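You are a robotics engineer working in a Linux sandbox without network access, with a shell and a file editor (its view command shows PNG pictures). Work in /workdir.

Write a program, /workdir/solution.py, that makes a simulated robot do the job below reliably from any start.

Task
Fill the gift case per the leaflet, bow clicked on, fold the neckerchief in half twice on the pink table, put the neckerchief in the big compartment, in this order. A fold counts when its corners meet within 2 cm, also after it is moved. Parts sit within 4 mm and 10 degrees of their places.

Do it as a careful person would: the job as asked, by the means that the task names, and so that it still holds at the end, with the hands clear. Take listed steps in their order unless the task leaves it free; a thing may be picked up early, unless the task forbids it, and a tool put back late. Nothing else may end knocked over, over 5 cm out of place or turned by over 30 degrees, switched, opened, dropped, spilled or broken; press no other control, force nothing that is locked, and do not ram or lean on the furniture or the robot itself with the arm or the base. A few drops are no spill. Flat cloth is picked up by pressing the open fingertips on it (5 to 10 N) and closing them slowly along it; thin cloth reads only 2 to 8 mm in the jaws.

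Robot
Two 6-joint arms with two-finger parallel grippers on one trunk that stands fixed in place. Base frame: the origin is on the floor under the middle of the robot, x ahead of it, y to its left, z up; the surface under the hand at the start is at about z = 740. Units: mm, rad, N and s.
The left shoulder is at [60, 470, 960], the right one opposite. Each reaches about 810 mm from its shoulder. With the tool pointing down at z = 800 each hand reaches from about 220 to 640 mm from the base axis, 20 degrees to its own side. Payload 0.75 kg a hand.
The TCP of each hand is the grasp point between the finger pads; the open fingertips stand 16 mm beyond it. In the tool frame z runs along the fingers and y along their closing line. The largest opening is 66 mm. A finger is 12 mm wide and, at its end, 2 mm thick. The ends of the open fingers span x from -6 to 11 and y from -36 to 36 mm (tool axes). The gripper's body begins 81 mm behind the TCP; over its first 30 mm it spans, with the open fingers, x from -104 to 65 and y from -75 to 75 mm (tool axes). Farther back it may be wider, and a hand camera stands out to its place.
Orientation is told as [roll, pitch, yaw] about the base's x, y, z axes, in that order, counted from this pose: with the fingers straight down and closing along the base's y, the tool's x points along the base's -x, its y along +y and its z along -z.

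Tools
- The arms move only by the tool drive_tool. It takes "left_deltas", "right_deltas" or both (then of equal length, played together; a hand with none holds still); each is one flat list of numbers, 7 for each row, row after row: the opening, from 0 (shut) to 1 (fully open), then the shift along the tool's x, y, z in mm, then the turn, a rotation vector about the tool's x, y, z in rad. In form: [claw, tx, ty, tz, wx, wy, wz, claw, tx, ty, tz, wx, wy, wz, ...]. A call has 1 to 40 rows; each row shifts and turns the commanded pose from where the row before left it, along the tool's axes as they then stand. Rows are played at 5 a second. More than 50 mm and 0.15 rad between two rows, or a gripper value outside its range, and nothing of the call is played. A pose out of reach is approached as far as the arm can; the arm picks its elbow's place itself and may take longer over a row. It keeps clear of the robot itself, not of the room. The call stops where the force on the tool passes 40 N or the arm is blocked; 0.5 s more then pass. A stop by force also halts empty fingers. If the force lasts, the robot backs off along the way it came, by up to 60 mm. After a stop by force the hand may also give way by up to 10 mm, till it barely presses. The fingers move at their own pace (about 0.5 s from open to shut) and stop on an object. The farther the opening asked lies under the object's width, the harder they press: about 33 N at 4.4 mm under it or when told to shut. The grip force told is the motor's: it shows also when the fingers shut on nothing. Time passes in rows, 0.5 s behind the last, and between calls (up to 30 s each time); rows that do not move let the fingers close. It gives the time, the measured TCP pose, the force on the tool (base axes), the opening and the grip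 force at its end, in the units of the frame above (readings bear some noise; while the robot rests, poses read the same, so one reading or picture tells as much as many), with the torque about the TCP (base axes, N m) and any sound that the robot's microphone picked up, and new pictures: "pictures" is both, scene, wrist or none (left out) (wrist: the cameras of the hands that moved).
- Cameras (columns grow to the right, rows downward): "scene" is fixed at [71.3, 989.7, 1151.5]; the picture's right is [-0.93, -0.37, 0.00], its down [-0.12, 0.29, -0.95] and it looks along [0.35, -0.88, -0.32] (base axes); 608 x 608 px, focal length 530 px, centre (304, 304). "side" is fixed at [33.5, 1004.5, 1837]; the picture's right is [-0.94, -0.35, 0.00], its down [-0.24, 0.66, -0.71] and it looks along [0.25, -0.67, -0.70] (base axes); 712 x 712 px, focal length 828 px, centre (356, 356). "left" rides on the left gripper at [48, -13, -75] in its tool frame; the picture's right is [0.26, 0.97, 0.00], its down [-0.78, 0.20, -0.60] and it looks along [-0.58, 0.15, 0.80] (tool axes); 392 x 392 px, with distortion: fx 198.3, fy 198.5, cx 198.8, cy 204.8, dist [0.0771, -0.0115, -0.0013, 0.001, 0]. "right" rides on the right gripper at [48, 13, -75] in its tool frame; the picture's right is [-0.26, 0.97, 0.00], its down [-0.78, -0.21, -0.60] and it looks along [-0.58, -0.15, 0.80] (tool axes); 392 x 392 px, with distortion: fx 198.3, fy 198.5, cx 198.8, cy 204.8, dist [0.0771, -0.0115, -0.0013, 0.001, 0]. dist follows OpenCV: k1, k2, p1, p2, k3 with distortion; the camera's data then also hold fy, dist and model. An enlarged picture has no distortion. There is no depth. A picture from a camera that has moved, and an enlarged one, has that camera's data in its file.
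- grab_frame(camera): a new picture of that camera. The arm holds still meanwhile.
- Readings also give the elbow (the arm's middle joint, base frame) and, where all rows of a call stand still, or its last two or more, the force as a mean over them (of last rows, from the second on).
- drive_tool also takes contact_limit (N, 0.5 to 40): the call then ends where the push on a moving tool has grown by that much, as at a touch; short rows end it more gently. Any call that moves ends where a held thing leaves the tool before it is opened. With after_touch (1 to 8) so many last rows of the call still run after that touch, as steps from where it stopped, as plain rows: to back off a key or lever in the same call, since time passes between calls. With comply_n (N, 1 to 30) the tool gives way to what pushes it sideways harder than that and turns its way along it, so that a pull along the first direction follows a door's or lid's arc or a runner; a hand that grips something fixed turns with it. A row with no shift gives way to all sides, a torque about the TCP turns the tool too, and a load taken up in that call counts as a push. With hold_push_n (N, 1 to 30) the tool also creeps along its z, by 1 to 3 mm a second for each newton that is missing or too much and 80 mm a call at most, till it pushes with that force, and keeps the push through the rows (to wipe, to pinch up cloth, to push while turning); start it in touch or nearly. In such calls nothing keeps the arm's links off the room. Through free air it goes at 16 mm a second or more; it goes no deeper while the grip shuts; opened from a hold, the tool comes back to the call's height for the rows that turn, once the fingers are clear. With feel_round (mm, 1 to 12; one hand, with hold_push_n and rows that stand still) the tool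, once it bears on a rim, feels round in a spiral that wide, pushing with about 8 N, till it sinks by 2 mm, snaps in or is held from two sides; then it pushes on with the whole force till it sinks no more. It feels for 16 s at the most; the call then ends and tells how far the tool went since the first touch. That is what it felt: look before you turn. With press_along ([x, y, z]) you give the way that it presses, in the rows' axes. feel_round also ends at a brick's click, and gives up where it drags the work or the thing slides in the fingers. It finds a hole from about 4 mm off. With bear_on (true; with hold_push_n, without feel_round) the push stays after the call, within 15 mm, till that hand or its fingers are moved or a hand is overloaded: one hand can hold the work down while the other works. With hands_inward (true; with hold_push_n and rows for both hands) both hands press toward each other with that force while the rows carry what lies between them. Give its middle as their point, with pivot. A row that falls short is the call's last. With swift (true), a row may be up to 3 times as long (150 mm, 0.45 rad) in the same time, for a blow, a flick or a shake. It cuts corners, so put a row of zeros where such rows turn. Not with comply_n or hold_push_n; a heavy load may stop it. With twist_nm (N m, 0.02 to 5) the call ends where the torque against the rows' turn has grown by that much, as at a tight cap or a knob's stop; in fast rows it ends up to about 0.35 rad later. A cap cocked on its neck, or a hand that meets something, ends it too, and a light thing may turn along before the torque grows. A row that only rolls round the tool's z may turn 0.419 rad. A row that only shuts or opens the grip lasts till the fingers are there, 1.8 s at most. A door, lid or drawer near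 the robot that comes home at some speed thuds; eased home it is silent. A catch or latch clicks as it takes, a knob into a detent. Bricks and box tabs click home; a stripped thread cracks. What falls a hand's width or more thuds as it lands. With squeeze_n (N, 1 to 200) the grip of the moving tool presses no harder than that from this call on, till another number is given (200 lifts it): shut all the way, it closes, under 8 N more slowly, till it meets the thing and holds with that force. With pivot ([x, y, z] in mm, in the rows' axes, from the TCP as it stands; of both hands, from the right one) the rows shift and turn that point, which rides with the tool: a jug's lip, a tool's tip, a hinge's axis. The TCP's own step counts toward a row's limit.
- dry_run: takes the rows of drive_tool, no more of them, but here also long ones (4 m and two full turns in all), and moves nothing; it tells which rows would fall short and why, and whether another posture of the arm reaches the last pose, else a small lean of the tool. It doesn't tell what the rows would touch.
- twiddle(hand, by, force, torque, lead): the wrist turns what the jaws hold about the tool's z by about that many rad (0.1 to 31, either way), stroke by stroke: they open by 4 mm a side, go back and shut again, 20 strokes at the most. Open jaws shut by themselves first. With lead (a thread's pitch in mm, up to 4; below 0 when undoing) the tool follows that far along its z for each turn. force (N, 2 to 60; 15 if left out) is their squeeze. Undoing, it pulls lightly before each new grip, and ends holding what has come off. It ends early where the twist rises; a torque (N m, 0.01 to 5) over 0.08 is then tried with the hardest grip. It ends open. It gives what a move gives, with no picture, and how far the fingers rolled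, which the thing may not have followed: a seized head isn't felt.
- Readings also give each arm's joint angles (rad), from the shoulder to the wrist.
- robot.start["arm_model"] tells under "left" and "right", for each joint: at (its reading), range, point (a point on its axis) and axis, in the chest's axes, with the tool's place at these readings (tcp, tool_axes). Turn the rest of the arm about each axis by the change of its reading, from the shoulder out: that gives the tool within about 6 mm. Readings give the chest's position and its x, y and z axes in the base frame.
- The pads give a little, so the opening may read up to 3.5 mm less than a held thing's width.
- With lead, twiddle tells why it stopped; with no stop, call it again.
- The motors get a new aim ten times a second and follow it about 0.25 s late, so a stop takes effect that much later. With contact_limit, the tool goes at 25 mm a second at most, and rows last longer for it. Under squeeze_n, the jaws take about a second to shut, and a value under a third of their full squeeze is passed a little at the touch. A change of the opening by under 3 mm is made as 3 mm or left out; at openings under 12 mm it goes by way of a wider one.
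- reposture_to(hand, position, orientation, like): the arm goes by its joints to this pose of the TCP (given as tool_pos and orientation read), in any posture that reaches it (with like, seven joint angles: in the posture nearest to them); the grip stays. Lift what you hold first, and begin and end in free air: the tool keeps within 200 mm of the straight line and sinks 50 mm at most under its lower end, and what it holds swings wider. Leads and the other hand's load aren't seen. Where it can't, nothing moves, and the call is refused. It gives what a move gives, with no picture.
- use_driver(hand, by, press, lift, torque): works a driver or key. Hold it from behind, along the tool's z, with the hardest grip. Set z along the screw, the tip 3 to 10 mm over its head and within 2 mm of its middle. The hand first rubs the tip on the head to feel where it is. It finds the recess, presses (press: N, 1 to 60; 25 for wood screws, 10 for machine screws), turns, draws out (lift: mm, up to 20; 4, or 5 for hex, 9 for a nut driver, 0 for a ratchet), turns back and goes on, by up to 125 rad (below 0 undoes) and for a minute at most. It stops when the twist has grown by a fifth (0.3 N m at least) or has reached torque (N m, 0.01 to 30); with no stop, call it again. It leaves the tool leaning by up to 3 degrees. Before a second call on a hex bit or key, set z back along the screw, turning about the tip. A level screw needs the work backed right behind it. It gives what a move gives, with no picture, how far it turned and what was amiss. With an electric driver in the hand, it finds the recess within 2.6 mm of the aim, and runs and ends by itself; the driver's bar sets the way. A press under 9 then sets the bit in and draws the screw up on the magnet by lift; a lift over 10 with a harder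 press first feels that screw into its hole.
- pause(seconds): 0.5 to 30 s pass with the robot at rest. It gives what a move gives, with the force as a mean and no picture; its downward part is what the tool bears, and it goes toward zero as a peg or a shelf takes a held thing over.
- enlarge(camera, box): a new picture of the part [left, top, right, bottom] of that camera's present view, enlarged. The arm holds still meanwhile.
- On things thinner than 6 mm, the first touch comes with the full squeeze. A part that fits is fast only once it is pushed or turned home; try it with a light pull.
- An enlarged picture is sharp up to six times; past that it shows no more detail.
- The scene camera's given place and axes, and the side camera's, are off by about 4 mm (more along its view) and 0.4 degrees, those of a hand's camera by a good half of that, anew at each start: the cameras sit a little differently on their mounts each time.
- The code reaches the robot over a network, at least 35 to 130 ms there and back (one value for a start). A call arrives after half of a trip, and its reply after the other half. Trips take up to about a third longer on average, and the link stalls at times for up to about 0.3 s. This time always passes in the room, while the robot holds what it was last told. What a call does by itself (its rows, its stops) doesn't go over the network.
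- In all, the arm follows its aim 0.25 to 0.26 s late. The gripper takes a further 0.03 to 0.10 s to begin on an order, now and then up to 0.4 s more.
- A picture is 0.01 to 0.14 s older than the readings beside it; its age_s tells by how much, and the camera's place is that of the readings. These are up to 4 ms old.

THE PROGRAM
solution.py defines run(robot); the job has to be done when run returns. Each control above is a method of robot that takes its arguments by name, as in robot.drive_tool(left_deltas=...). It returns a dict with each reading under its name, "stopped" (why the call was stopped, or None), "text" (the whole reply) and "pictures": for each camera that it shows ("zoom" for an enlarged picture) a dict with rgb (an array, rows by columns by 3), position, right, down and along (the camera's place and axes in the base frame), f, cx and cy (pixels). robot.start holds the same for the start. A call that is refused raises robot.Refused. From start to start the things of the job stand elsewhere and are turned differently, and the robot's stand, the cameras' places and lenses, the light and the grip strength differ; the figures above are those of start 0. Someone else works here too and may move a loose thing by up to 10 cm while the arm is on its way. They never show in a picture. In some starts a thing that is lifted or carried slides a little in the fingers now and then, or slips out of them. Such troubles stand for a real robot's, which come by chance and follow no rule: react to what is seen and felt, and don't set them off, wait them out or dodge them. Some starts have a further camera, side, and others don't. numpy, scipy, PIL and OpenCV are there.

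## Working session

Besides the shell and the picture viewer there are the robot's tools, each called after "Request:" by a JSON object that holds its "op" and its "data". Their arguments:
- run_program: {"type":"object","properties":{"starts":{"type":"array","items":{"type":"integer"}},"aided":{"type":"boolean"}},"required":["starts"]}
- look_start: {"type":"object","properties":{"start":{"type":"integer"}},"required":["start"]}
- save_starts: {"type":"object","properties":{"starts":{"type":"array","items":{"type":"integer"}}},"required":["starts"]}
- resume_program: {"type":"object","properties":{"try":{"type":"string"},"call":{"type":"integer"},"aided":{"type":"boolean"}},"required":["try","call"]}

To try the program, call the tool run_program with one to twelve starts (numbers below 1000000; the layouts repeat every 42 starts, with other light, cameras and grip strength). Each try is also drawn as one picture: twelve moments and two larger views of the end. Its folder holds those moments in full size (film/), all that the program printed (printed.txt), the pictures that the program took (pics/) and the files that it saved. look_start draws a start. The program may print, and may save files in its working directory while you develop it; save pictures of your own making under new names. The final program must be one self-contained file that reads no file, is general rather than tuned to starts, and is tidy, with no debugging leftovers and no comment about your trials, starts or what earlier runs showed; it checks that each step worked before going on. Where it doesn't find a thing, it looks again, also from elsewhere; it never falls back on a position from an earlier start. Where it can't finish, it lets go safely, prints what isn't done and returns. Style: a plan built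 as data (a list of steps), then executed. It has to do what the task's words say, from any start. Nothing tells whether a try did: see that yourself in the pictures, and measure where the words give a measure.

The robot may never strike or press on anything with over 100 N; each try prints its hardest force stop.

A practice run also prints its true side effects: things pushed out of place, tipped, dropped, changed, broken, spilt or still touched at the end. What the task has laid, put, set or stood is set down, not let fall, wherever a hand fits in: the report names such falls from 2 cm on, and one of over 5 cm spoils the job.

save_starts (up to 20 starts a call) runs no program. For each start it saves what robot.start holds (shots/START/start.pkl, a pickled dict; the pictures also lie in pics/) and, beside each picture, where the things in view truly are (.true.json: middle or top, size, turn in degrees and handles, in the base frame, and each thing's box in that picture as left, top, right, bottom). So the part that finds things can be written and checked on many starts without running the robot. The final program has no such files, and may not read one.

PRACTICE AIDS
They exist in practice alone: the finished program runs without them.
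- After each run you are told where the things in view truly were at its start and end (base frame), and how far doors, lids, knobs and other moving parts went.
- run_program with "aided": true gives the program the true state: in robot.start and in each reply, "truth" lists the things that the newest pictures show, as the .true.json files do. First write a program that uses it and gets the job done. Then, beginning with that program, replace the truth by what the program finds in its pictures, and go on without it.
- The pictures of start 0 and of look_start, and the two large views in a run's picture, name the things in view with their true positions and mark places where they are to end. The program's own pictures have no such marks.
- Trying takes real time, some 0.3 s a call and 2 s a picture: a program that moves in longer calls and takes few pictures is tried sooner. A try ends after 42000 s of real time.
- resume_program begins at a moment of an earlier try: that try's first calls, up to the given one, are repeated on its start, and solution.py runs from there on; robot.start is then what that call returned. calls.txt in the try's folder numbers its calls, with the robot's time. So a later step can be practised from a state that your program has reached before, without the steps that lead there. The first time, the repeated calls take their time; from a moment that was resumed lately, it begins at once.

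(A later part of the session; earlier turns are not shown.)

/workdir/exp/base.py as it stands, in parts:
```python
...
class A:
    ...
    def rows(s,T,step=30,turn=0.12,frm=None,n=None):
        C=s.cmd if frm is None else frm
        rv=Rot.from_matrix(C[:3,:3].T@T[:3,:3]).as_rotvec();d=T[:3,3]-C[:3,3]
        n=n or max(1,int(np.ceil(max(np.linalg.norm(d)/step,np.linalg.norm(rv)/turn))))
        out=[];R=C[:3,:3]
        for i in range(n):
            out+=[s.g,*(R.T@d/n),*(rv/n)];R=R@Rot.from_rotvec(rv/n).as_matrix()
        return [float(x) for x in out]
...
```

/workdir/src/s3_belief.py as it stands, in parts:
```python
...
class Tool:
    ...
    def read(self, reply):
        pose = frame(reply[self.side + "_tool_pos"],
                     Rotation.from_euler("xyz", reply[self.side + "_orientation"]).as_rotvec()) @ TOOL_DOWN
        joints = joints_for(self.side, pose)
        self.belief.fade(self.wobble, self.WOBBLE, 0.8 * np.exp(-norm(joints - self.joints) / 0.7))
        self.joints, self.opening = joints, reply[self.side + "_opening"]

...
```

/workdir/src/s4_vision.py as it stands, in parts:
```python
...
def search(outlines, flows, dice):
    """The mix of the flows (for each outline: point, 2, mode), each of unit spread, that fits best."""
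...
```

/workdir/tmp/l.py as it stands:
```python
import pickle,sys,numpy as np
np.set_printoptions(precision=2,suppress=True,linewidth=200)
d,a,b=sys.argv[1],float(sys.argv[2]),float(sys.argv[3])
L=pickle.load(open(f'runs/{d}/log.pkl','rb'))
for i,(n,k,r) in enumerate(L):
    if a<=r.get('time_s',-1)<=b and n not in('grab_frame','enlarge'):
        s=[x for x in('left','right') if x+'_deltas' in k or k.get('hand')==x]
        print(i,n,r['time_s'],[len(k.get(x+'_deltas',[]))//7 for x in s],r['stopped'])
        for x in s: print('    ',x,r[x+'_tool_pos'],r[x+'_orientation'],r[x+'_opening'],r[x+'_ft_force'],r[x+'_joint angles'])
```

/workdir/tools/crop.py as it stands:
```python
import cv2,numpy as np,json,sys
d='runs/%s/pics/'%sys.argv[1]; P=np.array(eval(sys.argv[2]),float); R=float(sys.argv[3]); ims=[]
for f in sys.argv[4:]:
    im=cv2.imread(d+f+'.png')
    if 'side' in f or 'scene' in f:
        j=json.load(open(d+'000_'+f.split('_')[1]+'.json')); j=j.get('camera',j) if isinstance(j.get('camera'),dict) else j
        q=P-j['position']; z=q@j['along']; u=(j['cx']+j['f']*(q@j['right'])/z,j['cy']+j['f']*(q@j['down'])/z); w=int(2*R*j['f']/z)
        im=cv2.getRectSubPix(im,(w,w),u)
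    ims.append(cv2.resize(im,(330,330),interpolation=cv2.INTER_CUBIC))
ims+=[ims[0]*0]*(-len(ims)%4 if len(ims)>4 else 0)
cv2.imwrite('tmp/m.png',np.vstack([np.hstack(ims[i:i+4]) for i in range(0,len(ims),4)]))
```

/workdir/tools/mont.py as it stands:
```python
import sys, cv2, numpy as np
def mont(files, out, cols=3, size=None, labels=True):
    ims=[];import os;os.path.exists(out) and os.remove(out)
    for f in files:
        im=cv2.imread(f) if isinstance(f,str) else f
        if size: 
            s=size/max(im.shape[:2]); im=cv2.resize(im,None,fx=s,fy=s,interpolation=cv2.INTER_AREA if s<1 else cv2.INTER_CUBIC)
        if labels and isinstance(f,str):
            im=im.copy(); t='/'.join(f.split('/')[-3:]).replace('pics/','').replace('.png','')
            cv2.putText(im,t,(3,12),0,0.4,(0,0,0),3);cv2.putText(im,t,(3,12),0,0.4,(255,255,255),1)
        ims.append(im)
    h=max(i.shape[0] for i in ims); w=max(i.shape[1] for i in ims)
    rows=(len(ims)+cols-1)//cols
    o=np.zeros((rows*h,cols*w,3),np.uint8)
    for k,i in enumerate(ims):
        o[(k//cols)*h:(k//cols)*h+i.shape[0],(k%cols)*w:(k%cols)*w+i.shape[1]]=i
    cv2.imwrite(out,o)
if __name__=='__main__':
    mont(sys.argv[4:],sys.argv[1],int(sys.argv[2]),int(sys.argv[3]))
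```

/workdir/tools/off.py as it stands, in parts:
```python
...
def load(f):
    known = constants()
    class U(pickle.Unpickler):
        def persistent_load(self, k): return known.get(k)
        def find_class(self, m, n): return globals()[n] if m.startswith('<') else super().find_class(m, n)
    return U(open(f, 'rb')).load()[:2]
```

View /workdir/runs/105_start67/film.png

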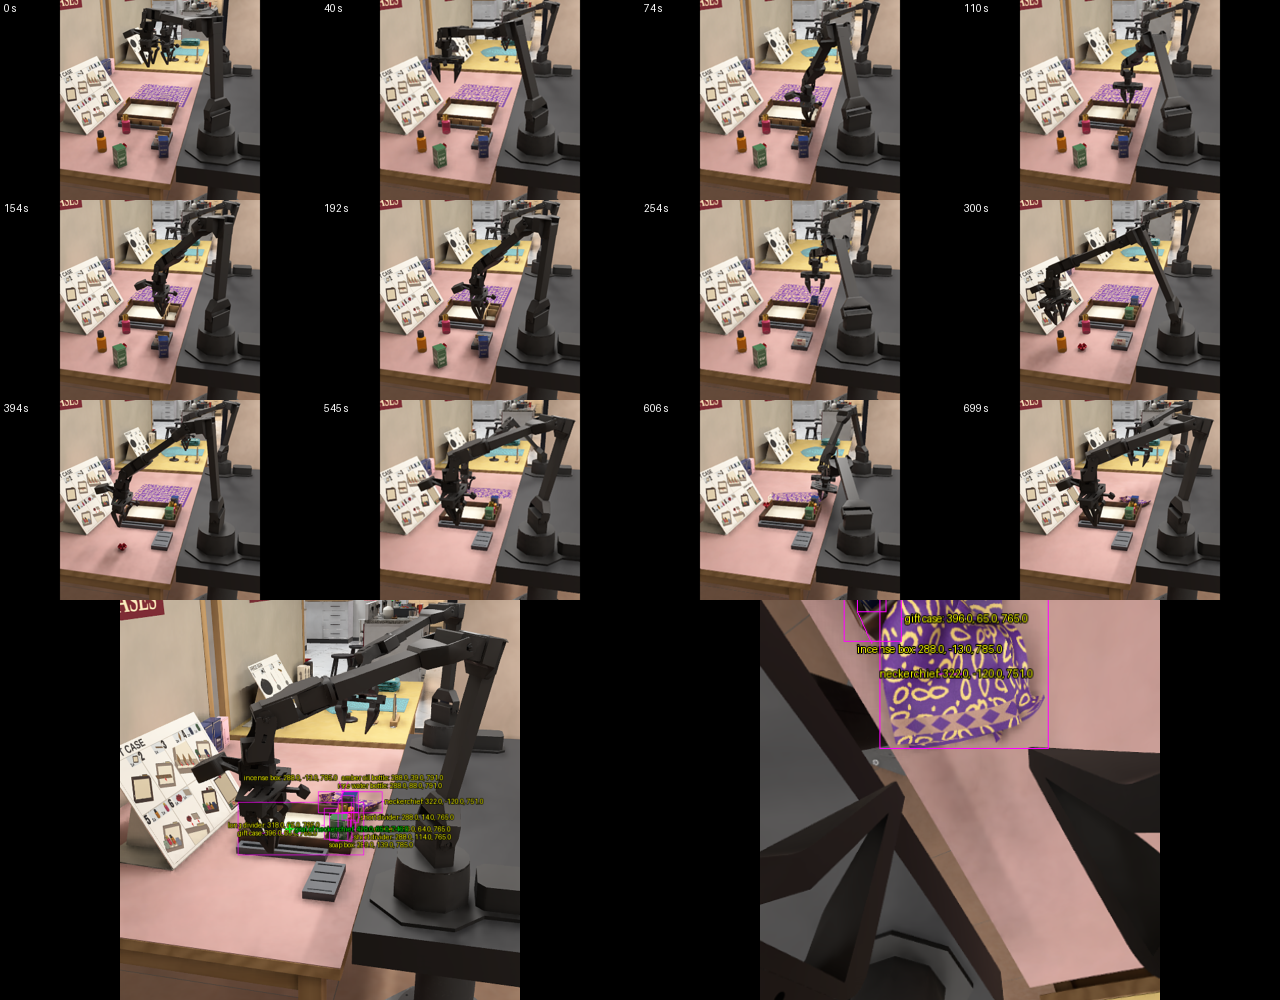

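```bash
cd /workdir && P=runs/105_start67/pics; python3 tools/mont.py tmp/m.png 3 440 $P/487_left.png $P/512_left.png $P/530_right.png $P/531_left.png $P/537_right.png $P/544_right.png
```

```text
(no output)
```

View /workdir/tmp/m.png

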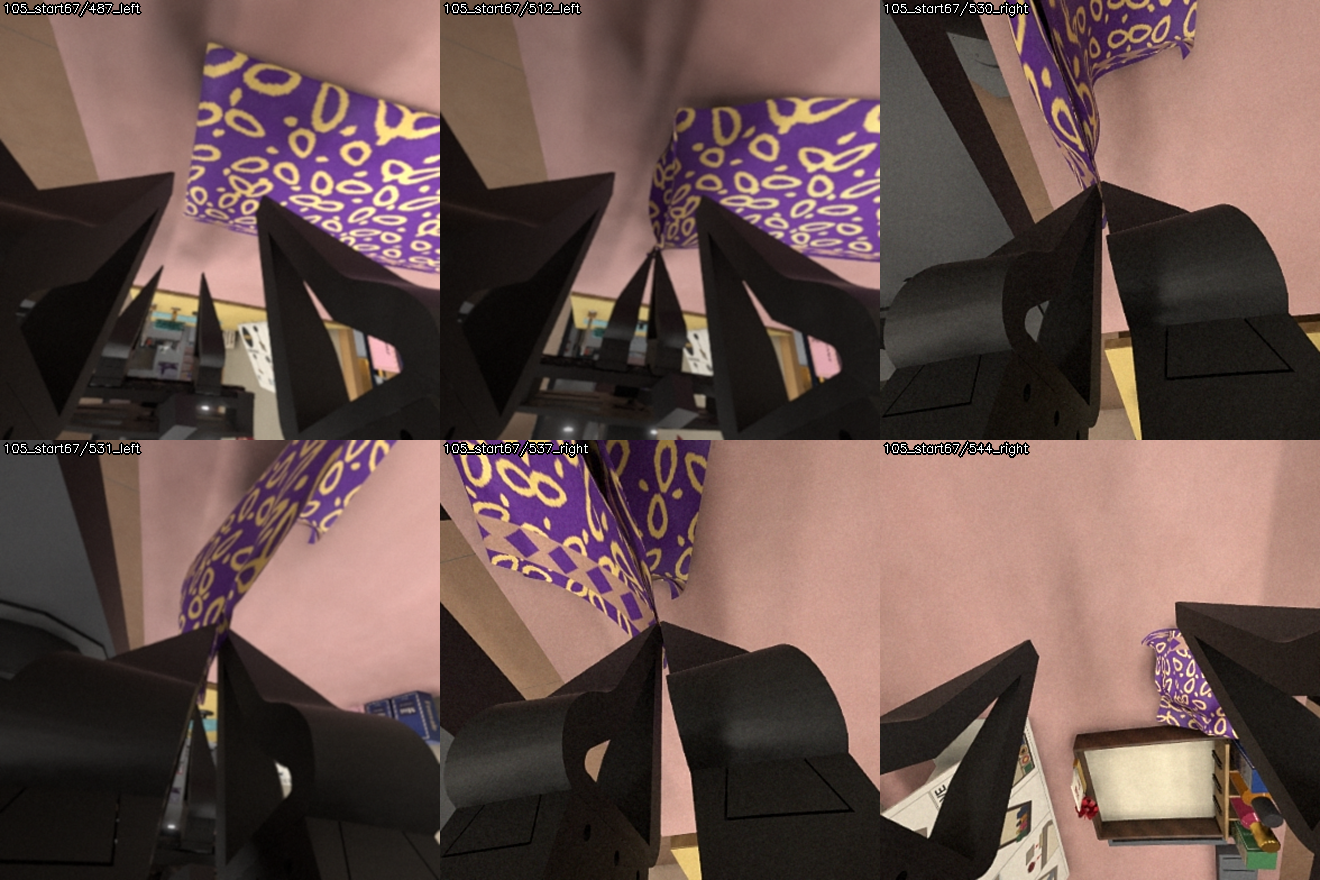

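```bash
cd /workdir && ls -la --time-style=full-iso runs/105_start67/s*.jpg | awk '{print $7,$9}' | cut -c1-8,19-; python3 - <<'E'
import cv2,numpy as np
ims=[cv2.imread('runs/105_start67/s%02d.jpg'%k) for k in range(11,19)]
print([i.shape for i in ims])
E
python3 tools/mont.py tmp/m.png 3 440 runs/105_start67/s1[2-7].jpg; python3 tmp/l.py 105_start67 630 660
```

```text
08:53:46 runs/105_start67/s01.jpg
08:54:17 runs/105_start67/s02.jpg
08:54:21 runs/105_start67/s03.jpg
08:54:28 runs/105_start67/s04.jpg
08:56:40 runs/105_start67/s05.jpg
08:56:41 runs/105_start67/s06.jpg
08:57:18 runs/105_start67/s07.jpg
08:57:19 runs/105_start67/s08.jpg
08:58:09 runs/105_start67/s09.jpg
08:59:23 runs/105_start67/s10.jpg
09:00:02 runs/105_start67/s11.jpg
09:00:06 runs/105_start67/s12.jpg
09:00:13 runs/105_start67/s13.jpg
09:03:09 runs/105_start67/s14.jpg
09:07:53 runs/105_start67/s15.jpg
09:07:55 runs/105_start67/s16.jpg
09:09:39 runs/105_start67/s17.jpg
09:11:01 runs/105_start67/s18.jpg
09:11:07 runs/105_start67/s19.jpg
09:11:14 runs/105_start67/s20.jpg
09:11:19 runs/105_start67/s21.jpg
09:11:24 runs/105_start67/s22.jpg
[(422, 844, 3), (422, 422, 3), (422, 422, 3), (422, 422, 3), (422, 422, 3), (422, 422, 3), (422, 422, 3), (422, 844, 3)]
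479 drive_tool 630.3 [15] None
     left [289.0, -171.4, 761.1] [0.14, -0.531, -1.52] 2.6 [0.0, -4.0, 5.9] [1.223, 1.122, 0.0, 0.805, 0.021, 0.668, -0.272]
480 drive_tool 631.7 [4] None
     left [290.0, -171.8, 761.1] [0.146, -0.534, -1.524] 2.1 [0.0, -2.6, 7.1] [1.223, 1.122, 0.0, 0.808, 0.016, 0.661, -0.271]
481 drive_tool 633.8 [7] None
     left [302.1, -171.6, 790.2] [-0.052, -0.539, -1.419] 2.1 [2.1, -5.9, -3.0] [1.157, 1.136, 0.0, 0.674, 0.25, 0.836, -0.398]
484 drive_tool 635.3 [4, 4] None
     left [296.1, -167.6, 809.1] [-0.059, -0.527, -1.412] 2.1 [3.4, -7.6, -1.4] [1.162, 1.08, 0.0, 0.717, 0.243, 0.86, -0.38]
     right [304.4, -279.8, 811.0] [0.01, 0.009, -1.473] 1.8 [0.3, -0.3, -2.5] [0.66, 0.195, 0.0, 2.26, 0.003, 0.674, 2.129]
486 drive_tool 638.0 [10, 10] None
     left [290.9, -129.1, 881.2] [-0.054, -0.529, -1.417] 2.1 [2.7, -6.8, -0.5] [1.145, 0.798, 0.0, 1.023, 0.255, 0.84, -0.412]
     right [300.9, -242.0, 880.8] [0.014, 0.012, -1.465] 1.8 [0.4, -0.3, -2.2] [0.756, 0.08, 0.0, 2.108, 0.003, 0.934, 2.22]
488 drive_tool 640.7 [10, 10] None
     left [290.0, -127.9, 968.9] [-0.056, -0.526, -1.42] 2.1 [0.0, -0.6, -1.7] [1.145, 0.74, 0.0, 0.829, 0.218, 1.087, -0.347]
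     right [299.4, -240.8, 970.2] [0.007, 0.009, -1.471] 1.8 [0.5, 1.0, -1.8] [0.763, -0.052, 0.0, 1.937, 0.003, 1.246, 2.232]
494 drive_tool 644.1 [11, 11] None
     left [229.6, -70.9, 934.8] [-0.051, -0.532, -1.473] 2.1 [2.0, -4.3, -0.1] [1.203, 0.461, 0.0, 1.436, 0.271, 0.759, -0.435]
     right [231.8, -183.5, 935.7] [0.019, 0.005, -1.531] 1.8 [-0.2, 0.6, 1.0] [1.038, -0.005, 0.0, 2.005, -0.014, 1.126, 2.573]
495 drive_tool 646.3 [8, 8] None
     left [281.4, -69.6, 895.1] [-0.055, -0.532, -1.473] 2.1 [-2.6, 4.1, 0.5] [1.101, 0.574, 0.0, 1.381, 0.356, 0.737, -0.599]
     right [283.8, -182.8, 896.7] [0.015, 0.009, -1.534] 1.8 [-2.1, -1.4, -0.4] [0.911, 0.143, 0.0, 1.958, -0.005, 1.023, 2.447]
496 drive_tool 648.9 [10, 10] None
     left [329.7, -76.9, 859.8] [-0.061, -0.527, -1.471] 2.1 [-2.9, 4.0, 0.4] [1.023, 0.728, 0.0, 1.229, 0.401, 0.768, -0.696]
     right [334.3, -190.3, 863.2] [0.012, 0.007, -1.532] 1.8 [-1.6, -3.2, 0.6] [0.796, 0.283, 0.0, 1.885, -0.002, 0.96, 2.33]
498 drive_tool 651.0 [7, 7] None
     left [330.4, -77.5, 811.9] [-0.057, -0.532, -1.471] 2.1 [-0.4, -0.5, 0.8] [1.023, 0.805, 0.0, 1.258, 0.456, 0.667, -0.766]
     right [336.4, -189.2, 816.3] [0.023, 0.018, -1.531] 1.8 [-0.1, 1.0, 0.3] [0.794, 0.377, 0.0, 1.929, -0.002, 0.808, 2.327]
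499 drive_tool 656.8 [2, 2] None
     left [331.7, -76.9, 811.3] [-0.052, -0.529, -1.468] 16.1 [0.2, 0.2, 1.2] [1.023, 0.805, 0.0, 1.258, 0.443, 0.663, -0.754]
     right [335.1, -190.5, 814.5] [0.016, 0.011, -1.537] 15.6 [-1.5, -0.9, 1.2] [0.794, 0.38, 0.0, 1.929, -0.002, 0.813, 2.334]
500 drive_tool 659.4 [10, 10] None
     left [331.0, -65.5, 834.5] [-0.047, -0.536, -1.473] 16.1 [2.6, -5.5, -2.1] [1.014, 0.73, 0.0, 1.318, 0.443, 0.674, -0.764]
     right [335.5, -189.5, 841.3] [0.019, 0.016, -1.538] 15.6 [0.3, 0.3, -2.9] [0.794, 0.325, 0.0, 1.909, -0.002, 0.883, 2.332]
```

View /workdir/tmp/m.png

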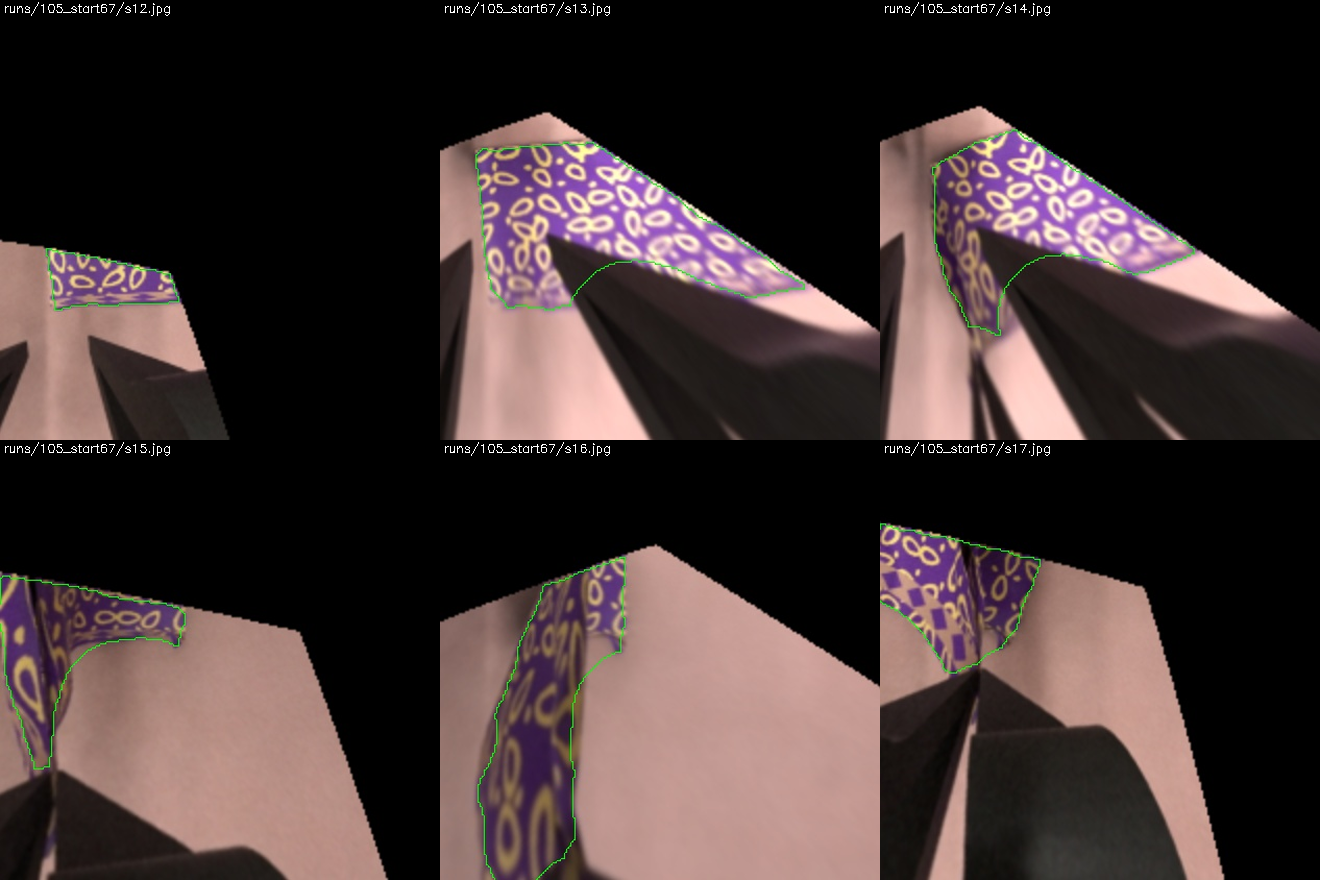

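```bash
cd /workdir && cat > tmp/f2.py <<'E'
import pickle,sys,re,glob,numpy as np
for d in sys.argv[1:]:
    try: out=open(d+'/out.txt').read(); log=pickle.load(open(d+'/log.pkl','rb'))
    except Exception: continue
    m=re.findall(r'(\d+) AT210_2',out)
    if not m: continue
    t=int(m[-1]); rows=[]
    o=re.findall(r'OUTLINE (.*)',out[:out.index('AT210_2')])
    for n,k,r in log:
        if n=='drive_tool' and t-7<r['time_s']<t+14:
            rows.append('L%s R%s'%(str(np.round(r['left_tool_pos'][:2]).astype(int)),str(np.round(r['right_tool_pos']).astype(int))))
    print(d, o[-1] if o else ''); print('   ',' | '.join(rows[-7:]))
E
python3 tmp/f2.py runs/105_* runs/102_* runs/100_* runs/099_* 2>&1 | cut -c1-260 | head -50
```

```text
runs/105_start46 [ 464.9 -187.3] 11.52 [330.7 155.1] [343.2 159.2]
    L[ 301 -117] R[ 328 -239  965] | L[ 268 -117] R[ 294 -238  929] | L[ 320 -106] R[ 343 -227  889] | L[ 370 -105] R[ 392 -226  855] | L[407 -98] R[ 433 -217  814] | L[423 -97] R[ 450 -214  789] | L[425 -95] R[ 452 -214  768]
runs/105_start56 [ 466.7 -181.5] 12.61 [332.7 146. ] [340.6 157.8]
    L[ 295 -124] R[ 320 -237  963] | L[ 268 -129] R[ 294 -242  928] | L[ 319 -117] R[ 344 -230  890] | L[ 370 -114] R[ 394 -227  855] | L[ 401 -108] R[ 434 -218  812] | L[ 416 -106] R[ 450 -213  784] | L[ 416 -105] R[ 450 -216  762]
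runs/105_start58 [ 470.8 -184.7] 12.32 [334.3 149. ] [344.9 154.6]
    L[ 301 -123] R[ 328 -230  965] | L[ 276 -126] R[ 303 -232  930] | L[ 327 -115] R[ 352 -222  891] | L[ 377 -113] R[ 403 -219  856] | L[ 414 -105] R[ 446 -211  811] | L[ 428 -102] R[ 461 -205  785] | L[ 426 -102] R[ 460 -206  763]
runs/105_start63 [ 468.6 -185.5] 13.71 [332.6 152. ] [344.9 157.7]
    L[ 300 -118] R[ 328 -237  963] | L[ 276 -109] R[ 297 -228  928] | L[ 327 -100] R[ 346 -219  889] | L[ 375 -100] R[ 396 -218  854] | L[414 -90] R[ 428 -210  809] | L[429 -91] R[ 442 -209  780] | L[428 -90] R[ 446 -208  761]
runs/105_start67 [ 440.9 -218. ] 4.79 [332.9 156. ] [343.6 160. ]
    L[ 296 -168] R[ 304 -280  811] | L[ 291 -129] R[ 301 -242  881] | L[ 290 -128] R[ 299 -241  970] | L[230 -71] R[ 232 -184  936] | L[281 -70] R[ 284 -183  897] | L[330 -77] R[ 334 -190  863] | L[330 -78] R[ 336 -189  816]
runs/100_start0 [ 467.9 -188.6] 12.59 [331.8 148.1] [344.9 156.1]
    L[ 299 -122] R[ 322 -238  871] | L[ 298 -120] R[ 321 -235  961] | L[ 274 -112] R[ 294 -230  927] | L[ 324 -104] R[ 342 -223  888] | L[ 373 -103] R[ 393 -220  853] | L[412 -98] R[ 442 -211  815] | L[427 -95] R[ 458 -206  791]
runs/100_start1 [ 468.  -184.9] 13.34 [332.7 154.7] [344.1 158.4]
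    L[ 300 -128] R[ 326 -236  964] | L[ 271 -124] R[ 288 -235  929] | L[ 322 -117] R[ 338 -230  889] | L[ 372 -120] R[ 388 -230  855] | L[ 412 -113] R[ 430 -223  811] | L[ 424 -111] R[ 446 -219  780] | L[ 421 -112] R[ 448 -221  763]
runs/100_start11 [ 467.4 -193.6] 13.02 [329.5 161.8] [346.3 166.9]
    L[ 299 -117] R[ 320 -241  963] | L[ 283 -110] R[ 292 -231  931] | L[ 334 -103] R[ 340 -226  889] | L[ 384 -105] R[ 391 -228  854] | L[420 -99] R[ 435 -220  815] | L[ 436 -100] R[ 452 -216  786] | L[441 -98] R[ 455 -219  770]
runs/100_start16 [ 468.  -179.5] 13.27 [332.2 146.3] [339.3 157.2]
    L[ 298 -126] R[ 326 -229  963] | L[ 266 -133] R[ 292 -235  930] | L[ 316 -122] R[ 344 -223  892] | L[ 366 -118] R[ 394 -221  856] | L[ 399 -116] R[ 437 -215  812] | L[ 412 -112] R[ 453 -208  786] | L[ 414 -112] R[ 453 -210  760]
runs/100_start27 [ 465.6 -186.6] 14.12 [331.8 155. ] [343.4 159.3]
    L[ 296 -129] R[ 322 -238  874] | L[ 295 -128] R[ 320 -236  964] | L[ 269 -132] R[ 286 -240  929] | L[ 321 -124] R[ 336 -232  889] | L[ 371 -121] R[ 388 -230  855] | L[ 400 -117] R[ 430 -222  813] | L[ 412 -110] R[ 446 -217  782]
runs/100_start29 [ 467.5 -186.8] 13.40 [331.5 152.5] [345.9 156.7]
    L[ 299 -120] R[ 324 -237  961] | L[ 270 -104] R[ 283 -221  928] | L[320 -96] R[ 330 -216  886] | L[370 -98] R[ 380 -219  851] | L[411 -93] R[ 421 -213  814] | L[424 -96] R[ 434 -210  783] | L[424 -92] R[ 438 -209  762]
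runs/099_start0 [ 453.3 -185.3] 12.63 [317.7 155.4] [327.6 159.6]
    L[ 312 -118] R[ 332 -236  963] | L[ 260 -118] R[ 273 -236  928] | L[ 309 -109] R[ 324 -229  889] | L[ 359 -107] R[ 375 -227  853] | L[ 384 -102] R[ 403 -219  816] | L[ 396 -103] R[ 419 -217  787] | L[ 400 -101] R[ 422 -215  767]
runs/099_start1 [ 453.4 -190. ] 14.30 [308.4 164. ] [354.3 169.5]
    L[ 289 -137] R[ 312 -226  961] | L[ 248 -149] R[ 257 -242  926] | L[ 299 -145] R[ 306 -239  889] | L[ 351 -150] R[ 358 -242  854] | L[ 379 -148] R[ 399 -239  814] | L[ 386 -149] R[ 412 -241  782] | L[ 388 -152] R[ 414 -242  762]
runs/099_start11 [ 464.4 -172.7] 13.01 [331.5 129.5] [345.4 135. ]
    L[ 302 -113] R[ 318 -218  963] | L[275 -95] R[ 280 -202  931] | L[325 -87] R[ 327 -194  889] | L[376 -89] R[ 379 -196  855] | L[417 -82] R[ 423 -184  815] | L[430 -81] R[ 437 -183  787] | L[436 -83] R[ 442 -185  770]
runs/099_start27 [ 467.9 -187. ] 12.31 [328.6 151.7] [346.3 163.9]
    L[ 304 -121] R[ 329 -244  873] | L[ 302 -120] R[ 328 -242  962] | L[272 -87] R[ 284 -210  928] | L[323 -82] R[ 334 -206  888] | L[374 -82] R[ 386 -208  852] | L[417 -74] R[ 416 -197  814] | L[432 -75] R[ 429 -198  785]
runs/099_start29 [ 465.9 -180.6] 12.80 [329.5 149.1] [340.3 160.1]
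    L[ 298 -121] R[ 323 -248  963] | L[ 265 -116] R[ 288 -243  928] | L[ 318 -105] R[ 336 -233  887] | L[ 367 -102] R[ 387 -230  853] | L[403 -93] R[ 422 -220  813] | L[418 -95] R[ 437 -219  783] | L[420 -93] R[ 440 -218  763]
```

```bash
cd /workdir && cat > tmp/tc.py <<'E'
import pickle,sys,numpy as np
log=pickle.load(open('runs/'+sys.argv[1]+'/log.pkl','rb'))
for i,(n,k,r) in enumerate(log):
    t=[t for t in r.get('truth') or [] if t['name']=='neckerchief']
    if t and int(sys.argv[2])<=i<=int(sys.argv[3]):
        print(i,n,k.get('camera'),np.round(t[0]['own_corners']).astype(int).tolist(),t[0].get('top_z'),t[0].get('centre'))
E
python3 tmp/tc.py 105_start67 430 520; python3 tools/crop.py 105_start67 400,-200,740 260 488_side 504_side 513_side 522_side 524_side 526_side 529_side; ls -t tmp/*.png | head -2
```

```text
430 drive_tool None [[556, -352, 746], [235, -365, 740], [229, -360, 740], [567, -340, 740]] 750.0 [395.0, -284.0, 741.0]
431 grab_frame right [[556, -352, 746], [235, -365, 740], [229, -360, 740], [567, -340, 740]] 750.0 [395.0, -284.0, 741.0]
432 drive_tool None [[556, -352, 746], [235, -365, 740], [229, -360, 740], [567, -340, 740]] 750.0 [395.0, -284.0, 741.0]
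433 grab_frame right [[556, -352, 746], [235, -365, 740], [229, -360, 740], [567, -340, 740]] 750.0 [395.0, -284.0, 741.0]
434 drive_tool None [[556, -352, 746], [235, -365, 740], [229, -360, 740], [567, -340, 740]] 750.0 [395.0, -284.0, 741.0]
435 drive_tool None [[556, -352, 746], [235, -365, 740], [229, -360, 740], [567, -340, 740]] 750.0 [395.0, -284.0, 741.0]
436 drive_tool None [[556, -352, 746], [235, -365, 740], [229, -360, 740], [567, -340, 740]] 750.0 [395.0, -284.0, 741.0]
437 drive_tool None [[556, -352, 747], [236, -364, 740], [229, -359, 740], [568, -340, 740]] 750.0 [395.0, -283.0, 741.0]
438 drive_tool None [[556, -352, 747], [236, -364, 740], [229, -359, 740], [568, -340, 740]] 750.0 [395.0, -283.0, 741.0]
439 drive_tool None [[601, -286, 747], [281, -305, 740], [274, -300, 740], [612, -274, 740]] 751.0 [439.0, -221.0, 741.0]
440 drive_tool None [[601, -286, 746], [281, -305, 740], [274, -300, 740], [612, -274, 740]] 750.0 [439.0, -221.0, 741.0]
441 drive_tool None [[601, -286, 746], [281, -305, 740], [274, -300, 740], [612, -274, 740]] 750.0 [439.0, -221.0, 741.0]
442 grab_frame right [[601, -286, 746], [281, -305, 740], [274, -300, 740], [612, -274, 740]] 750.0 [439.0, -221.0, 741.0]
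443 drive_tool None [[601, -286, 746], [281, -305, 740], [274, -300, 740], [612, -274, 740]] 750.0 [439.0, -221.0, 741.0]
444 grab_frame right [[601, -286, 746], [281, -305, 740], [274, -300, 740], [612, -274, 740]] 750.0 [439.0, -221.0, 741.0]
445 drive_tool None [[601, -286, 746], [281, -305, 740], [274, -300, 740], [612, -274, 740]] 750.0 [439.0, -221.0, 741.0]
446 grab_frame right [[601, -286, 746], [281, -305, 740], [274, -300, 740], [612, -274, 740]] 750.0 [439.0, -221.0, 741.0]
447 grab_frame side [[601, -286, 746], [281, -305, 740], [274, -300, 740], [612, -274, 740]] 750.0 [439.0, -221.0, 741.0]
448 drive_tool None [[601, -286, 746], [281, -305, 740], [274, -300, 740], [612, -274, 740]] 750.0 [439.0, -221.0, 741.0]
449 grab_frame left [[601, -286, 746], [281, -305, 740], [274, -300, 740], [612, -274, 740]] 750.0 [439.0, -221.0, 741.0]
450 grab_frame side [[601, -286, 746], [281, -305, 740], [274, -300, 740], [612, -274, 740]] 750.0 [439.0, -221.0, 741.0]
451 drive_tool None [[601, -286, 746], [281, -305, 740], [274, -300, 740], [612, -274, 740]] 750.0 [439.0, -221.0, 741.0]
452 drive_tool None [[601, -286, 746], [281, -305, 740], [274, -300, 740], [612, -274, 740]] 750.0 [439.0, -221.0, 741.0]
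453 drive_tool None [[601, -285, 747], [281, -305, 740], [274, -300, 740], [612, -274, 740]] 750.0 [439.0, -221.0, 741.0]
454 drive_tool None [[601, -285, 747], [281, -305, 740], [274, -300, 740], [612, -274, 740]] 750.0 [439.0, -221.0, 741.0]
455 drive_tool None [[601, -286, 747], [281, -305, 740], [274, -300, 740], [612, -274, 740]] 750.0 [439.0, -221.0, 741.0]
456 drive_tool None [[601, -286, 747], [281, -305, 740], [274, -300, 740], [612, -274, 740]] 750.0 [439.0, -221.0, 741.0]
457 drive_tool None [[601, -285, 747], [281, -305, 740], [274, -300, 740], [612, -274, 740]] 750.0 [439.0, -221.0, 741.0]
458 drive_tool None [[601, -285, 747], [281, -305, 740], [274, -300, 740], [612, -274, 740]] 750.0 [439.0, -221.0, 741.0]
459 drive_tool None [[601, -286, 747], [281, -305, 740], [274, -300, 740], [612, -274, 740]] 750.0 [439.0, -221.0, 741.0]
460 drive_tool None [[601, -285, 747], [281, -305, 740], [274, -300, 740], [612, -274, 740]] 750.0 [438.0, -220.0, 741.0]
461 drive_tool None [[593, -230, 746], [281, -304, 740], [275, -299, 740], [601, -217, 740]] 750.0 [423.0, -198.0, 741.0]
462 drive_tool None [[594, -230, 747], [281, -304, 740], [275, -299, 740], [601, -217, 740]] 750.0 [423.0, -198.0, 741.0]
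463 drive_tool None [[594, -230, 747], [281, -305, 740], [275, -299, 740], [601, -217, 740]] 750.0 [423.0, -198.0, 741.0]
464 drive_tool None [[594, -230, 747], [281, -305, 740], [275, -299, 740], [601, -217, 740]] 750.0 [423.0, -198.0, 741.0]
465 grab_frame side [[594, -230, 747], [281, -305, 740], [275, -299, 740], [601, -217, 740]] 750.0 [423.0, -198.0, 741.0]
466 drive_tool None [[597, -228, 747], [290, -295, 749], [298, -292, 747], [605, -214, 740]] 757.0 [426.0, -198.0, 741.0]
467 drive_tool None [[597, -228, 747], [291, -295, 749], [298, -293, 747], [605, -214, 740]] 757.0 [426.0, -198.0, 741.0]
468 drive_tool None [[596, -229, 746], [294, -294, 780], [299, -290, 776], [604, -215, 740]] 784.0 [426.0, -198.0, 746.0]
469 grab_frame side [[596, -229, 746], [294, -294, 780], [299, -290, 776], [604, -215, 740]] 784.0 [426.0, -198.0, 746.0]
470 reposture_to None [[595, -230, 746], [294, -294, 780], [299, -290, 776], [603, -215, 740]] 784.0 [425.0, -198.0, 746.0]
471 grab_frame side [[595, -230, 746], [294, -294, 781], [298, -290, 776], [603, -215, 740]] 784.0 [425.0, -198.0, 746.0]
472 drive_tool None [[595, -230, 746], [295, -293, 781], [300, -290, 776], [603, -215, 740]] 784.0 [425.0, -198.0, 746.0]
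473 grab_frame left [[595, -230, 746], [294, -293, 781], [300, -290, 776], [603, -215, 740]] 784.0 [425.0, -198.0, 746.0]
474 grab_frame side [[595, -230, 746], [295, -293, 781], [299, -290, 776], [603, -215, 740]] 784.0 [425.0, -198.0, 746.0]
475 drive_tool None [[594, -230, 746], [295, -293, 781], [300, -290, 776], [603, -216, 740]] 784.0 [425.0, -198.0, 745.0]
476 drive_tool None [[594, -230, 746], [295, -293, 781], [300, -289, 776], [603, -216, 740]] 783.0 [424.0, -199.0, 745.0]
477 drive_tool None [[595, -230, 746], [295, -293, 781], [300, -289, 776], [603, -215, 740]] 783.0 [424.0, -199.0, 745.0]
478 drive_tool None [[595, -230, 746], [295, -294, 781], [300, -289, 776], [603, -215, 740]] 783.0 [424.0, -199.0, 745.0]
479 drive_tool None [[572, -212, 746], [302, -292, 785], [301, -289, 776], [579, -197, 740]] 785.0 [403.0, -194.0, 745.0]
480 drive_tool None [[571, -210, 746], [302, -292, 785], [301, -289, 776], [577, -195, 740]] 785.0 [402.0, -194.0, 745.0]
481 drive_tool None [[571, -212, 747], [303, -293, 784], [301, -289, 775], [577, -197, 740]] 795.0 [404.0, -193.0, 748.0]
482 grab_frame side [[571, -212, 747], [303, -293, 784], [301, -289, 775], [577, -197, 740]] 796.0 [404.0, -193.0, 748.0]
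483 grab_frame side [[571, -212, 747], [303, -293, 784], [301, -289, 775], [577, -197, 740]] 796.0 [404.0, -193.0, 748.0]
484 drive_tool None [[561, -213, 747], [309, -295, 806], [305, -292, 796], [567, -198, 740]] 811.0 [397.0, -191.0, 755.0]
485 grab_frame side [[561, -213, 746], [309, -296, 806], [306, -292, 796], [567, -198, 740]] 811.0 [397.0, -191.0, 755.0]
486 drive_tool None [[490, -217, 746], [306, -258, 875], [302, -254, 865], [500, -204, 740]] 881.0 [358.0, -164.0, 786.0]
487 grab_frame side [[490, -217, 746], [307, -258, 875], [302, -254, 865], [500, -204, 740]] 881.0 [358.0, -164.0, 786.0]
488 drive_tool None [[394, -206, 747], [306, -257, 964], [300, -254, 954], [405, -194, 740]] 967.0 [317.0, -158.0, 844.0]
489 grab_frame side [[393, -206, 747], [305, -257, 965], [301, -254, 954], [404, -194, 740]] 967.0 [317.0, -158.0, 844.0]
490 grab_frame right [[393, -206, 747], [306, -257, 964], [300, -254, 954], [404, -194, 740]] 967.0 [317.0, -158.0, 844.0]
491 grab_frame left [[392, -206, 747], [305, -257, 965], [301, -254, 954], [403, -194, 740]] 968.0 [317.0, -158.0, 844.0]
492 grab_frame side [[392, -206, 747], [306, -257, 964], [301, -254, 953], [403, -194, 740]] 968.0 [317.0, -158.0, 844.0]
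493 grab_frame side [[392, -206, 747], [305, -257, 965], [301, -254, 954], [403, -194, 740]] 968.0 [317.0, -158.0, 844.0]
494 drive_tool None [[336, -201, 747], [237, -199, 930], [232, -196, 919], [350, -194, 740]] 934.0 [266.0, -117.0, 820.0]
495 drive_tool None [[335, -202, 746], [288, -198, 891], [284, -195, 880], [349, -194, 740]] 895.0 [288.0, -115.0, 795.0]
496 drive_tool None [[339, -206, 746], [341, -206, 856], [335, -203, 846], [353, -197, 740]] 859.0 [308.0, -121.0, 779.0]
497 grab_frame right [[339, -206, 746], [341, -206, 856], [335, -202, 846], [353, -197, 740]] 859.0 [308.0, -121.0, 779.0]
498 drive_tool None [[339, -206, 745], [338, -204, 811], [337, -201, 800], [352, -197, 740]] 815.0 [312.0, -121.0, 760.0]
499 drive_tool None [[339, -206, 745], [410, -185, 756], [378, -194, 750], [352, -197, 740]] 805.0 [319.0, -120.0, 754.0]
500 drive_tool None [[339, -206, 746], [413, -185, 740], [378, -193, 749], [352, -197, 740]] 798.0 [322.0, -120.0, 751.0]
501 drive_tool None [[339, -206, 746], [413, -185, 740], [378, -193, 749], [352, -197, 740]] 798.0 [322.0, -120.0, 751.0]
502 drive_tool None [[339, -206, 746], [413, -185, 740], [378, -193, 749], [352, -197, 740]] 798.0 [322.0, -120.0, 751.0]
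503 drive_tool None [[339, -206, 746], [413, -185, 740], [378, -193, 749], [352, -197, 740]] 798.0 [322.0, -120.0, 751.0]
504 grab_frame right [[339, -206, 746], [413, -185, 740], [378, -193, 749], [352, -197, 740]] 798.0 [322.0, -120.0, 751.0]
505 drive_tool None [[339, -206, 746], [413, -185, 740], [378, -193, 749], [352, -197, 740]] 798.0 [322.0, -120.0, 751.0]
506 grab_frame right [[339, -206, 746], [413, -185, 740], [378, -193, 749], [352, -197, 740]] 798.0 [322.0, -120.0, 751.0]
507 drive_tool None [[339, -206, 746], [413, -185, 740], [378, -193, 749], [352, -197, 740]] 798.0 [322.0, -120.0, 751.0]
508 grab_frame right [[339, -206, 746], [413, -185, 740], [378, -193, 749], [352, -197, 740]] 798.0 [322.0, -120.0, 751.0]
509 drive_tool None [[339, -206, 746], [413, -185, 740], [378, -193, 749], [352, -197, 740]] 798.0 [322.0, -120.0, 751.0]
510 grab_frame right [[339, -206, 746], [413, -185, 740], [378, -193, 749], [352, -197, 740]] 798.0 [322.0, -120.0, 751.0]
511 drive_tool None [[339, -206, 746], [413, -185, 740], [378, -193, 749], [352, -197, 740]] 798.0 [322.0, -120.0, 751.0]
512 grab_frame right [[339, -206, 746], [413, -185, 740], [378, -193, 749], [352, -197, 740]] 798.0 [322.0, -120.0, 751.0]
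513 drive_tool None [[339, -206, 746], [413, -185, 740], [378, -193, 749], [352, -197, 740]] 798.0 [322.0, -120.0, 751.0]
514 grab_frame right [[339, -206, 746], [413, -185, 740], [378, -193, 749], [352, -197, 740]] 798.0 [322.0, -120.0, 751.0]
515 drive_tool None [[339, -206, 746], [413, -185, 740], [378, -193, 749], [352, -197, 740]] 798.0 [322.0, -120.0, 751.0]
516 grab_frame right [[339, -206, 746], [413, -185, 740], [378, -193, 749], [352, -197, 740]] 798.0 [322.0, -120.0, 751.0]
517 drive_tool None [[339, -206, 746], [413, -185, 740], [378, -193, 749], [352, -197, 740]] 798.0 [322.0, -120.0, 751.0]
518 grab_frame right [[339, -206, 746], [413, -185, 740], [378, -193, 749], [352, -197, 740]] 798.0 [322.0, -120.0, 751.0]
519 drive_tool None [[339, -206, 746], [413, -185, 740], [378, -193, 749], [352, -197, 740]] 798.0 [322.0, -120.0, 751.0]
520 grab_frame right [[339, -206, 746], [413, -185, 740], [378, -193, 749], [352, -197, 740]] 798.0 [322.0, -120.0, 751.0]
tmp/m.png
tmp/m2.png
```

```bash
cd /workdir && for r in 105_start46 105_start56 105_start58 105_start63; do c=$(grep "CHECKPOINT press2" runs/$r/out.txt | head -1 | awk '{print $4}'); echo $r $c; python3 tmp/tc.py $r $c $((c+32)) | grep drive | cut -c1-100 | awk 'NR==1||NR==2||NR==4||NR==5||NR==7||NR>=10&&NR<=13'; grep -A8 "CHECKPOINT press2" runs/$r/out.txt | grep -E "SHUT|TEST"; done
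```

```text
105_start46 460
460 drive_tool None [[641, -233, 745], [319, -296, 746], [312, -294, 740], [645, -228, 740]] 749.0 [
461 drive_tool None [[623, -173, 745], [320, -297, 744], [313, -293, 740], [626, -169, 740]] 752.0 [
463 drive_tool None [[624, -173, 745], [320, -297, 745], [315, -292, 749], [627, -169, 740]] 779.0 [
465 drive_tool None [[614, -194, 746], [329, -281, 764], [331, -283, 755], [615, -192, 740]] 779.0 [
467 drive_tool None [[613, -194, 746], [335, -279, 789], [335, -282, 781], [615, -192, 740]] 789.0 [
474 drive_tool None [[466, -222, 746], [328, -244, 971], [327, -246, 964], [467, -220, 740]] 972.0 [
480 drive_tool None [[458, -224, 746], [293, -243, 936], [292, -245, 928], [459, -222, 740]] 936.0 [
481 drive_tool None [[458, -224, 746], [342, -233, 895], [342, -235, 888], [460, -222, 740]] 896.0 [
482 drive_tool None [[459, -224, 746], [392, -233, 862], [392, -234, 854], [460, -222, 740]] 862.0 [
610 SHUT [(1.8, 22.4)]
617 SHUT [(2.1, 4.3)]
621 TEST ['r', 'l'] [(1.8, 13.4), (1.8, 13.5)]
105_start56 499
499 drive_tool None [[636, -231, 745], [316, -294, 740], [311, -294, 740], [642, -221, 740]] 749.0 [
500 drive_tool None [[622, -178, 744], [318, -293, 743], [312, -293, 744], [624, -170, 740]] 755.0 [
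502 drive_tool None [[623, -178, 744], [317, -289, 745], [313, -291, 744], [625, -170, 740]] 778.0 [
504 drive_tool None [[609, -195, 744], [324, -276, 763], [326, -283, 758], [610, -190, 740]] 779.0 [
506 drive_tool None [[609, -195, 743], [329, -273, 789], [329, -281, 784], [609, -190, 740]] 789.0 [
513 drive_tool None [[465, -227, 743], [322, -243, 969], [322, -250, 964], [466, -221, 740]] 969.0 [
519 drive_tool None [[458, -229, 743], [296, -248, 934], [296, -255, 930], [460, -224, 740]] 934.0 [
520 drive_tool None [[459, -229, 744], [346, -237, 895], [346, -244, 891], [460, -224, 740]] 895.0 [
521 drive_tool None [[459, -229, 743], [397, -234, 861], [397, -240, 857], [460, -224, 740]] 861.0 [
651 SHUT [(1.9, 30.3)]
658 SHUT [(1.5, 30.1)]
661 TEST ['r', 'l'] [(1.9, 15.7), (1.9, 15.2)]
105_start58 484
484 drive_tool None [[644, -226, 740], [325, -294, 742], [319, -292, 740], [647, -220, 740]] 751.0 [
485 drive_tool None [[629, -168, 740], [326, -294, 740], [319, -292, 740], [629, -166, 740]] 754.0 [
487 drive_tool None [[629, -169, 740], [326, -293, 745], [320, -292, 745], [630, -167, 740]] 773.0 [
489 drive_tool None [[616, -190, 740], [335, -282, 761], [334, -284, 756], [615, -189, 740]] 772.0 [
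491 drive_tool None [[617, -190, 740], [340, -279, 787], [339, -280, 782], [616, -188, 740]] 787.0 [
498 drive_tool None [[477, -222, 740], [334, -245, 968], [333, -247, 964], [476, -220, 740]] 968.0 [
504 drive_tool None [[472, -223, 740], [309, -248, 933], [307, -249, 929], [470, -221, 740]] 933.0 [
505 drive_tool None [[471, -224, 740], [358, -237, 895], [356, -239, 890], [469, -222, 740]] 895.0 [
506 drive_tool None [[471, -224, 740], [408, -234, 860], [407, -236, 855], [469, -222, 740]] 860.0 [
640 SHUT [(1.4, 31.6)]
647 SHUT [(1.8, 30.9)]
650 TEST ['r', 'l'] [(1.8, 15.9), (1.8, 15.7)]
105_start63 451
451 drive_tool None [[636, -223, 749], [324, -301, 744], [317, -296, 740], [647, -221, 740]] 749.0 [
452 drive_tool None [[620, -172, 749], [325, -301, 742], [318, -294, 740], [631, -168, 740]] 752.0 [
454 drive_tool None [[620, -172, 749], [324, -300, 742], [320, -292, 740], [631, -168, 740]] 782.0 [
456 drive_tool None [[610, -190, 749], [324, -288, 748], [335, -287, 742], [619, -189, 740]] 782.0 [
458 drive_tool None [[610, -191, 749], [326, -286, 774], [337, -284, 769], [619, -189, 740]] 783.0 [
465 drive_tool None [[463, -219, 748], [318, -251, 954], [328, -249, 948], [471, -220, 740]] 961.0 [
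471 drive_tool None [[451, -222, 749], [287, -242, 919], [297, -240, 914], [459, -223, 740]] 929.0 [
472 drive_tool None [[447, -223, 749], [339, -234, 881], [347, -232, 874], [456, -224, 740]] 889.0 [
473 drive_tool None [[448, -223, 749], [392, -234, 849], [397, -231, 840], [456, -224, 740]] 854.0 [
595 SHUT [(1.9, 9.3)]
602 SHUT [(1.9, 4.9)]
605 TEST ['r', 'l'] [(1.9, 17.2), (1.6, 16.7)]
```

```bash
cd /workdir && grep -l "left the tool" runs/*/out.txt | wc -l; ls -d runs/*_start* | wc -l; for f in $(grep -l "left the tool" runs/09*/out.txt runs/10*/out.txt); do echo $f; grep -B1 -A2 "left the tool" $f | cut -c1-110 | tr '\n' '|' | cut -c1-420; echo; done | tail -60
```

```text
46
307
runs/099_start0/out.txt
263 UPl2 [[-5,-26,11],[-14,-25,-1]]|266 STOP ['stopped in row 8 (right hand): the held thing left the tool; the commanded pose is now the measured|second fold: the arm was stopped|266 TROUBLE the arm was stopped|

runs/099_start1/out.txt
121 CHECKPOINT press1 71|126 STOP ['stopped in row 4 (left hand): the held thing left the tool; the commanded pose is now the measured |126 CARRY STOP [0.0]|128 UPl1 [[-4,-10,17]]|

runs/105_start61/out.txt
392 gripped 1.10 20.30 [0.3 1.3 3.5]|396 STOP ['stopped in row 6 (left hand): the held thing left the tool; the commanded pose is now the measured |greeting card: the arm was stopped|396 TROUBLE the arm was stopped|

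runs/105_start67/out.txt
606 SHUT [(1.8, 32.9)]|610 STOP ['stopped in row 4 (left hand): the held thing left the tool; the commanded pose is now the measured |610 CARRY STOP [0.0]|611 UPl2 [[-10,-29,0],[-15,-23,0]]|
```

```bash
cd /workdir && python3 - <<'E'
import glob,re
for f in sorted(glob.glob('runs/*/out.txt')):
    L=open(f).read().split('\n'); step=''
    o=[]
    for i,l in enumerate(L):
        if ' STEP ' in l: step=l.split('STEP')[1].strip()[:8]
        if 'left the tool' in l:
            prev=L[i-1].split()[1] if len(L[i-1].split())>1 else ''
            m=re.search(r'row (\d+)(?: \((\w))?',l)
            o.append('%s/%s r%s%s'%(step,prev,m.group(1),m.group(2) or ''))
    if o: print(f.split('/')[1],'; '.join(o)[:150])
E
grep -il "slip" runs/*/printed.txt | head; ls runs/105_start61
```

```text
022_start13 soap box/gripped r8l
026_start13 /SEE r4l; /STOP r4l
031_start7 /TEST r8r
033_start15 /TEST r3r
036_start15 /SEE r4l; /STOP r4l
037_start1 /SEE r4l
037_start3 /touch r6l
038_start3 /touch r5r
038_start7 /touch r4r
040_start3 /touch r5r
043_start15 /touch r6r
043_start3 /touch r5l
043_start7 /touch r6r
044_start1 /touch r6r
044_start15 /touch r6l; /touch r7l; /touch r5r
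045_start1 /touch r5r
045_start3 /touch r5r
046_start1 /touch r5l
046_start15 /touch r4l; /touch r3r
046_start3 /touch r3r
046_start7 /touch r4r
047_start15 /touch r5r; /touch r5r; /touch r4r
047_start7 /touch r4r
049_start15 /touch r4l
050_start1 /touch r3r
050_start20 /touch r5l; /touch r4r
051_start19 /touch r5l
051_start3 /touch r4l
059_start1 second f/TROUBLE r9r
059_start15 second f/TROUBLE r8l
059_start19 first fo/TROUBLE r9l
059_start20 second f/TROUBLE r8l; second f/TROUBLE r9l
059_start22 second f/TROUBLE r8r
059_start7 first fo/TROUBLE r9l
062_start22 first fo/touch r5l
062_start7 first fo/touch r4l
063_start23 second f/touch r6r
069_start2 second f/touch r5r
069_start51 first fo/touch r4l
078_start3 draw the/touch r5l
078_start7 draw the/touch r4r
081_start23 first fo/touch r6r
099_start0 second f/UPl2 r8r
099_start1 first fo/CHECKPOINT r4l
105_start61 greeting/gripped r6l
105_start67 second f/SHUT r4l
runs/101_start63/printed.txt
calls.txt
cp_step0.pkl
cp_step1.pkl
cp_step10.pkl
cp_step2.pkl
cp_step3.pkl
cp_step4.pkl
cp_step5.pkl
cp_step6.pkl
cp_step7.pkl
cp_step8.pkl
cp_step9.pkl
film
film.png
log.pkl
moves.pkl
out.txt
pics
printed.txt
solution.py
```

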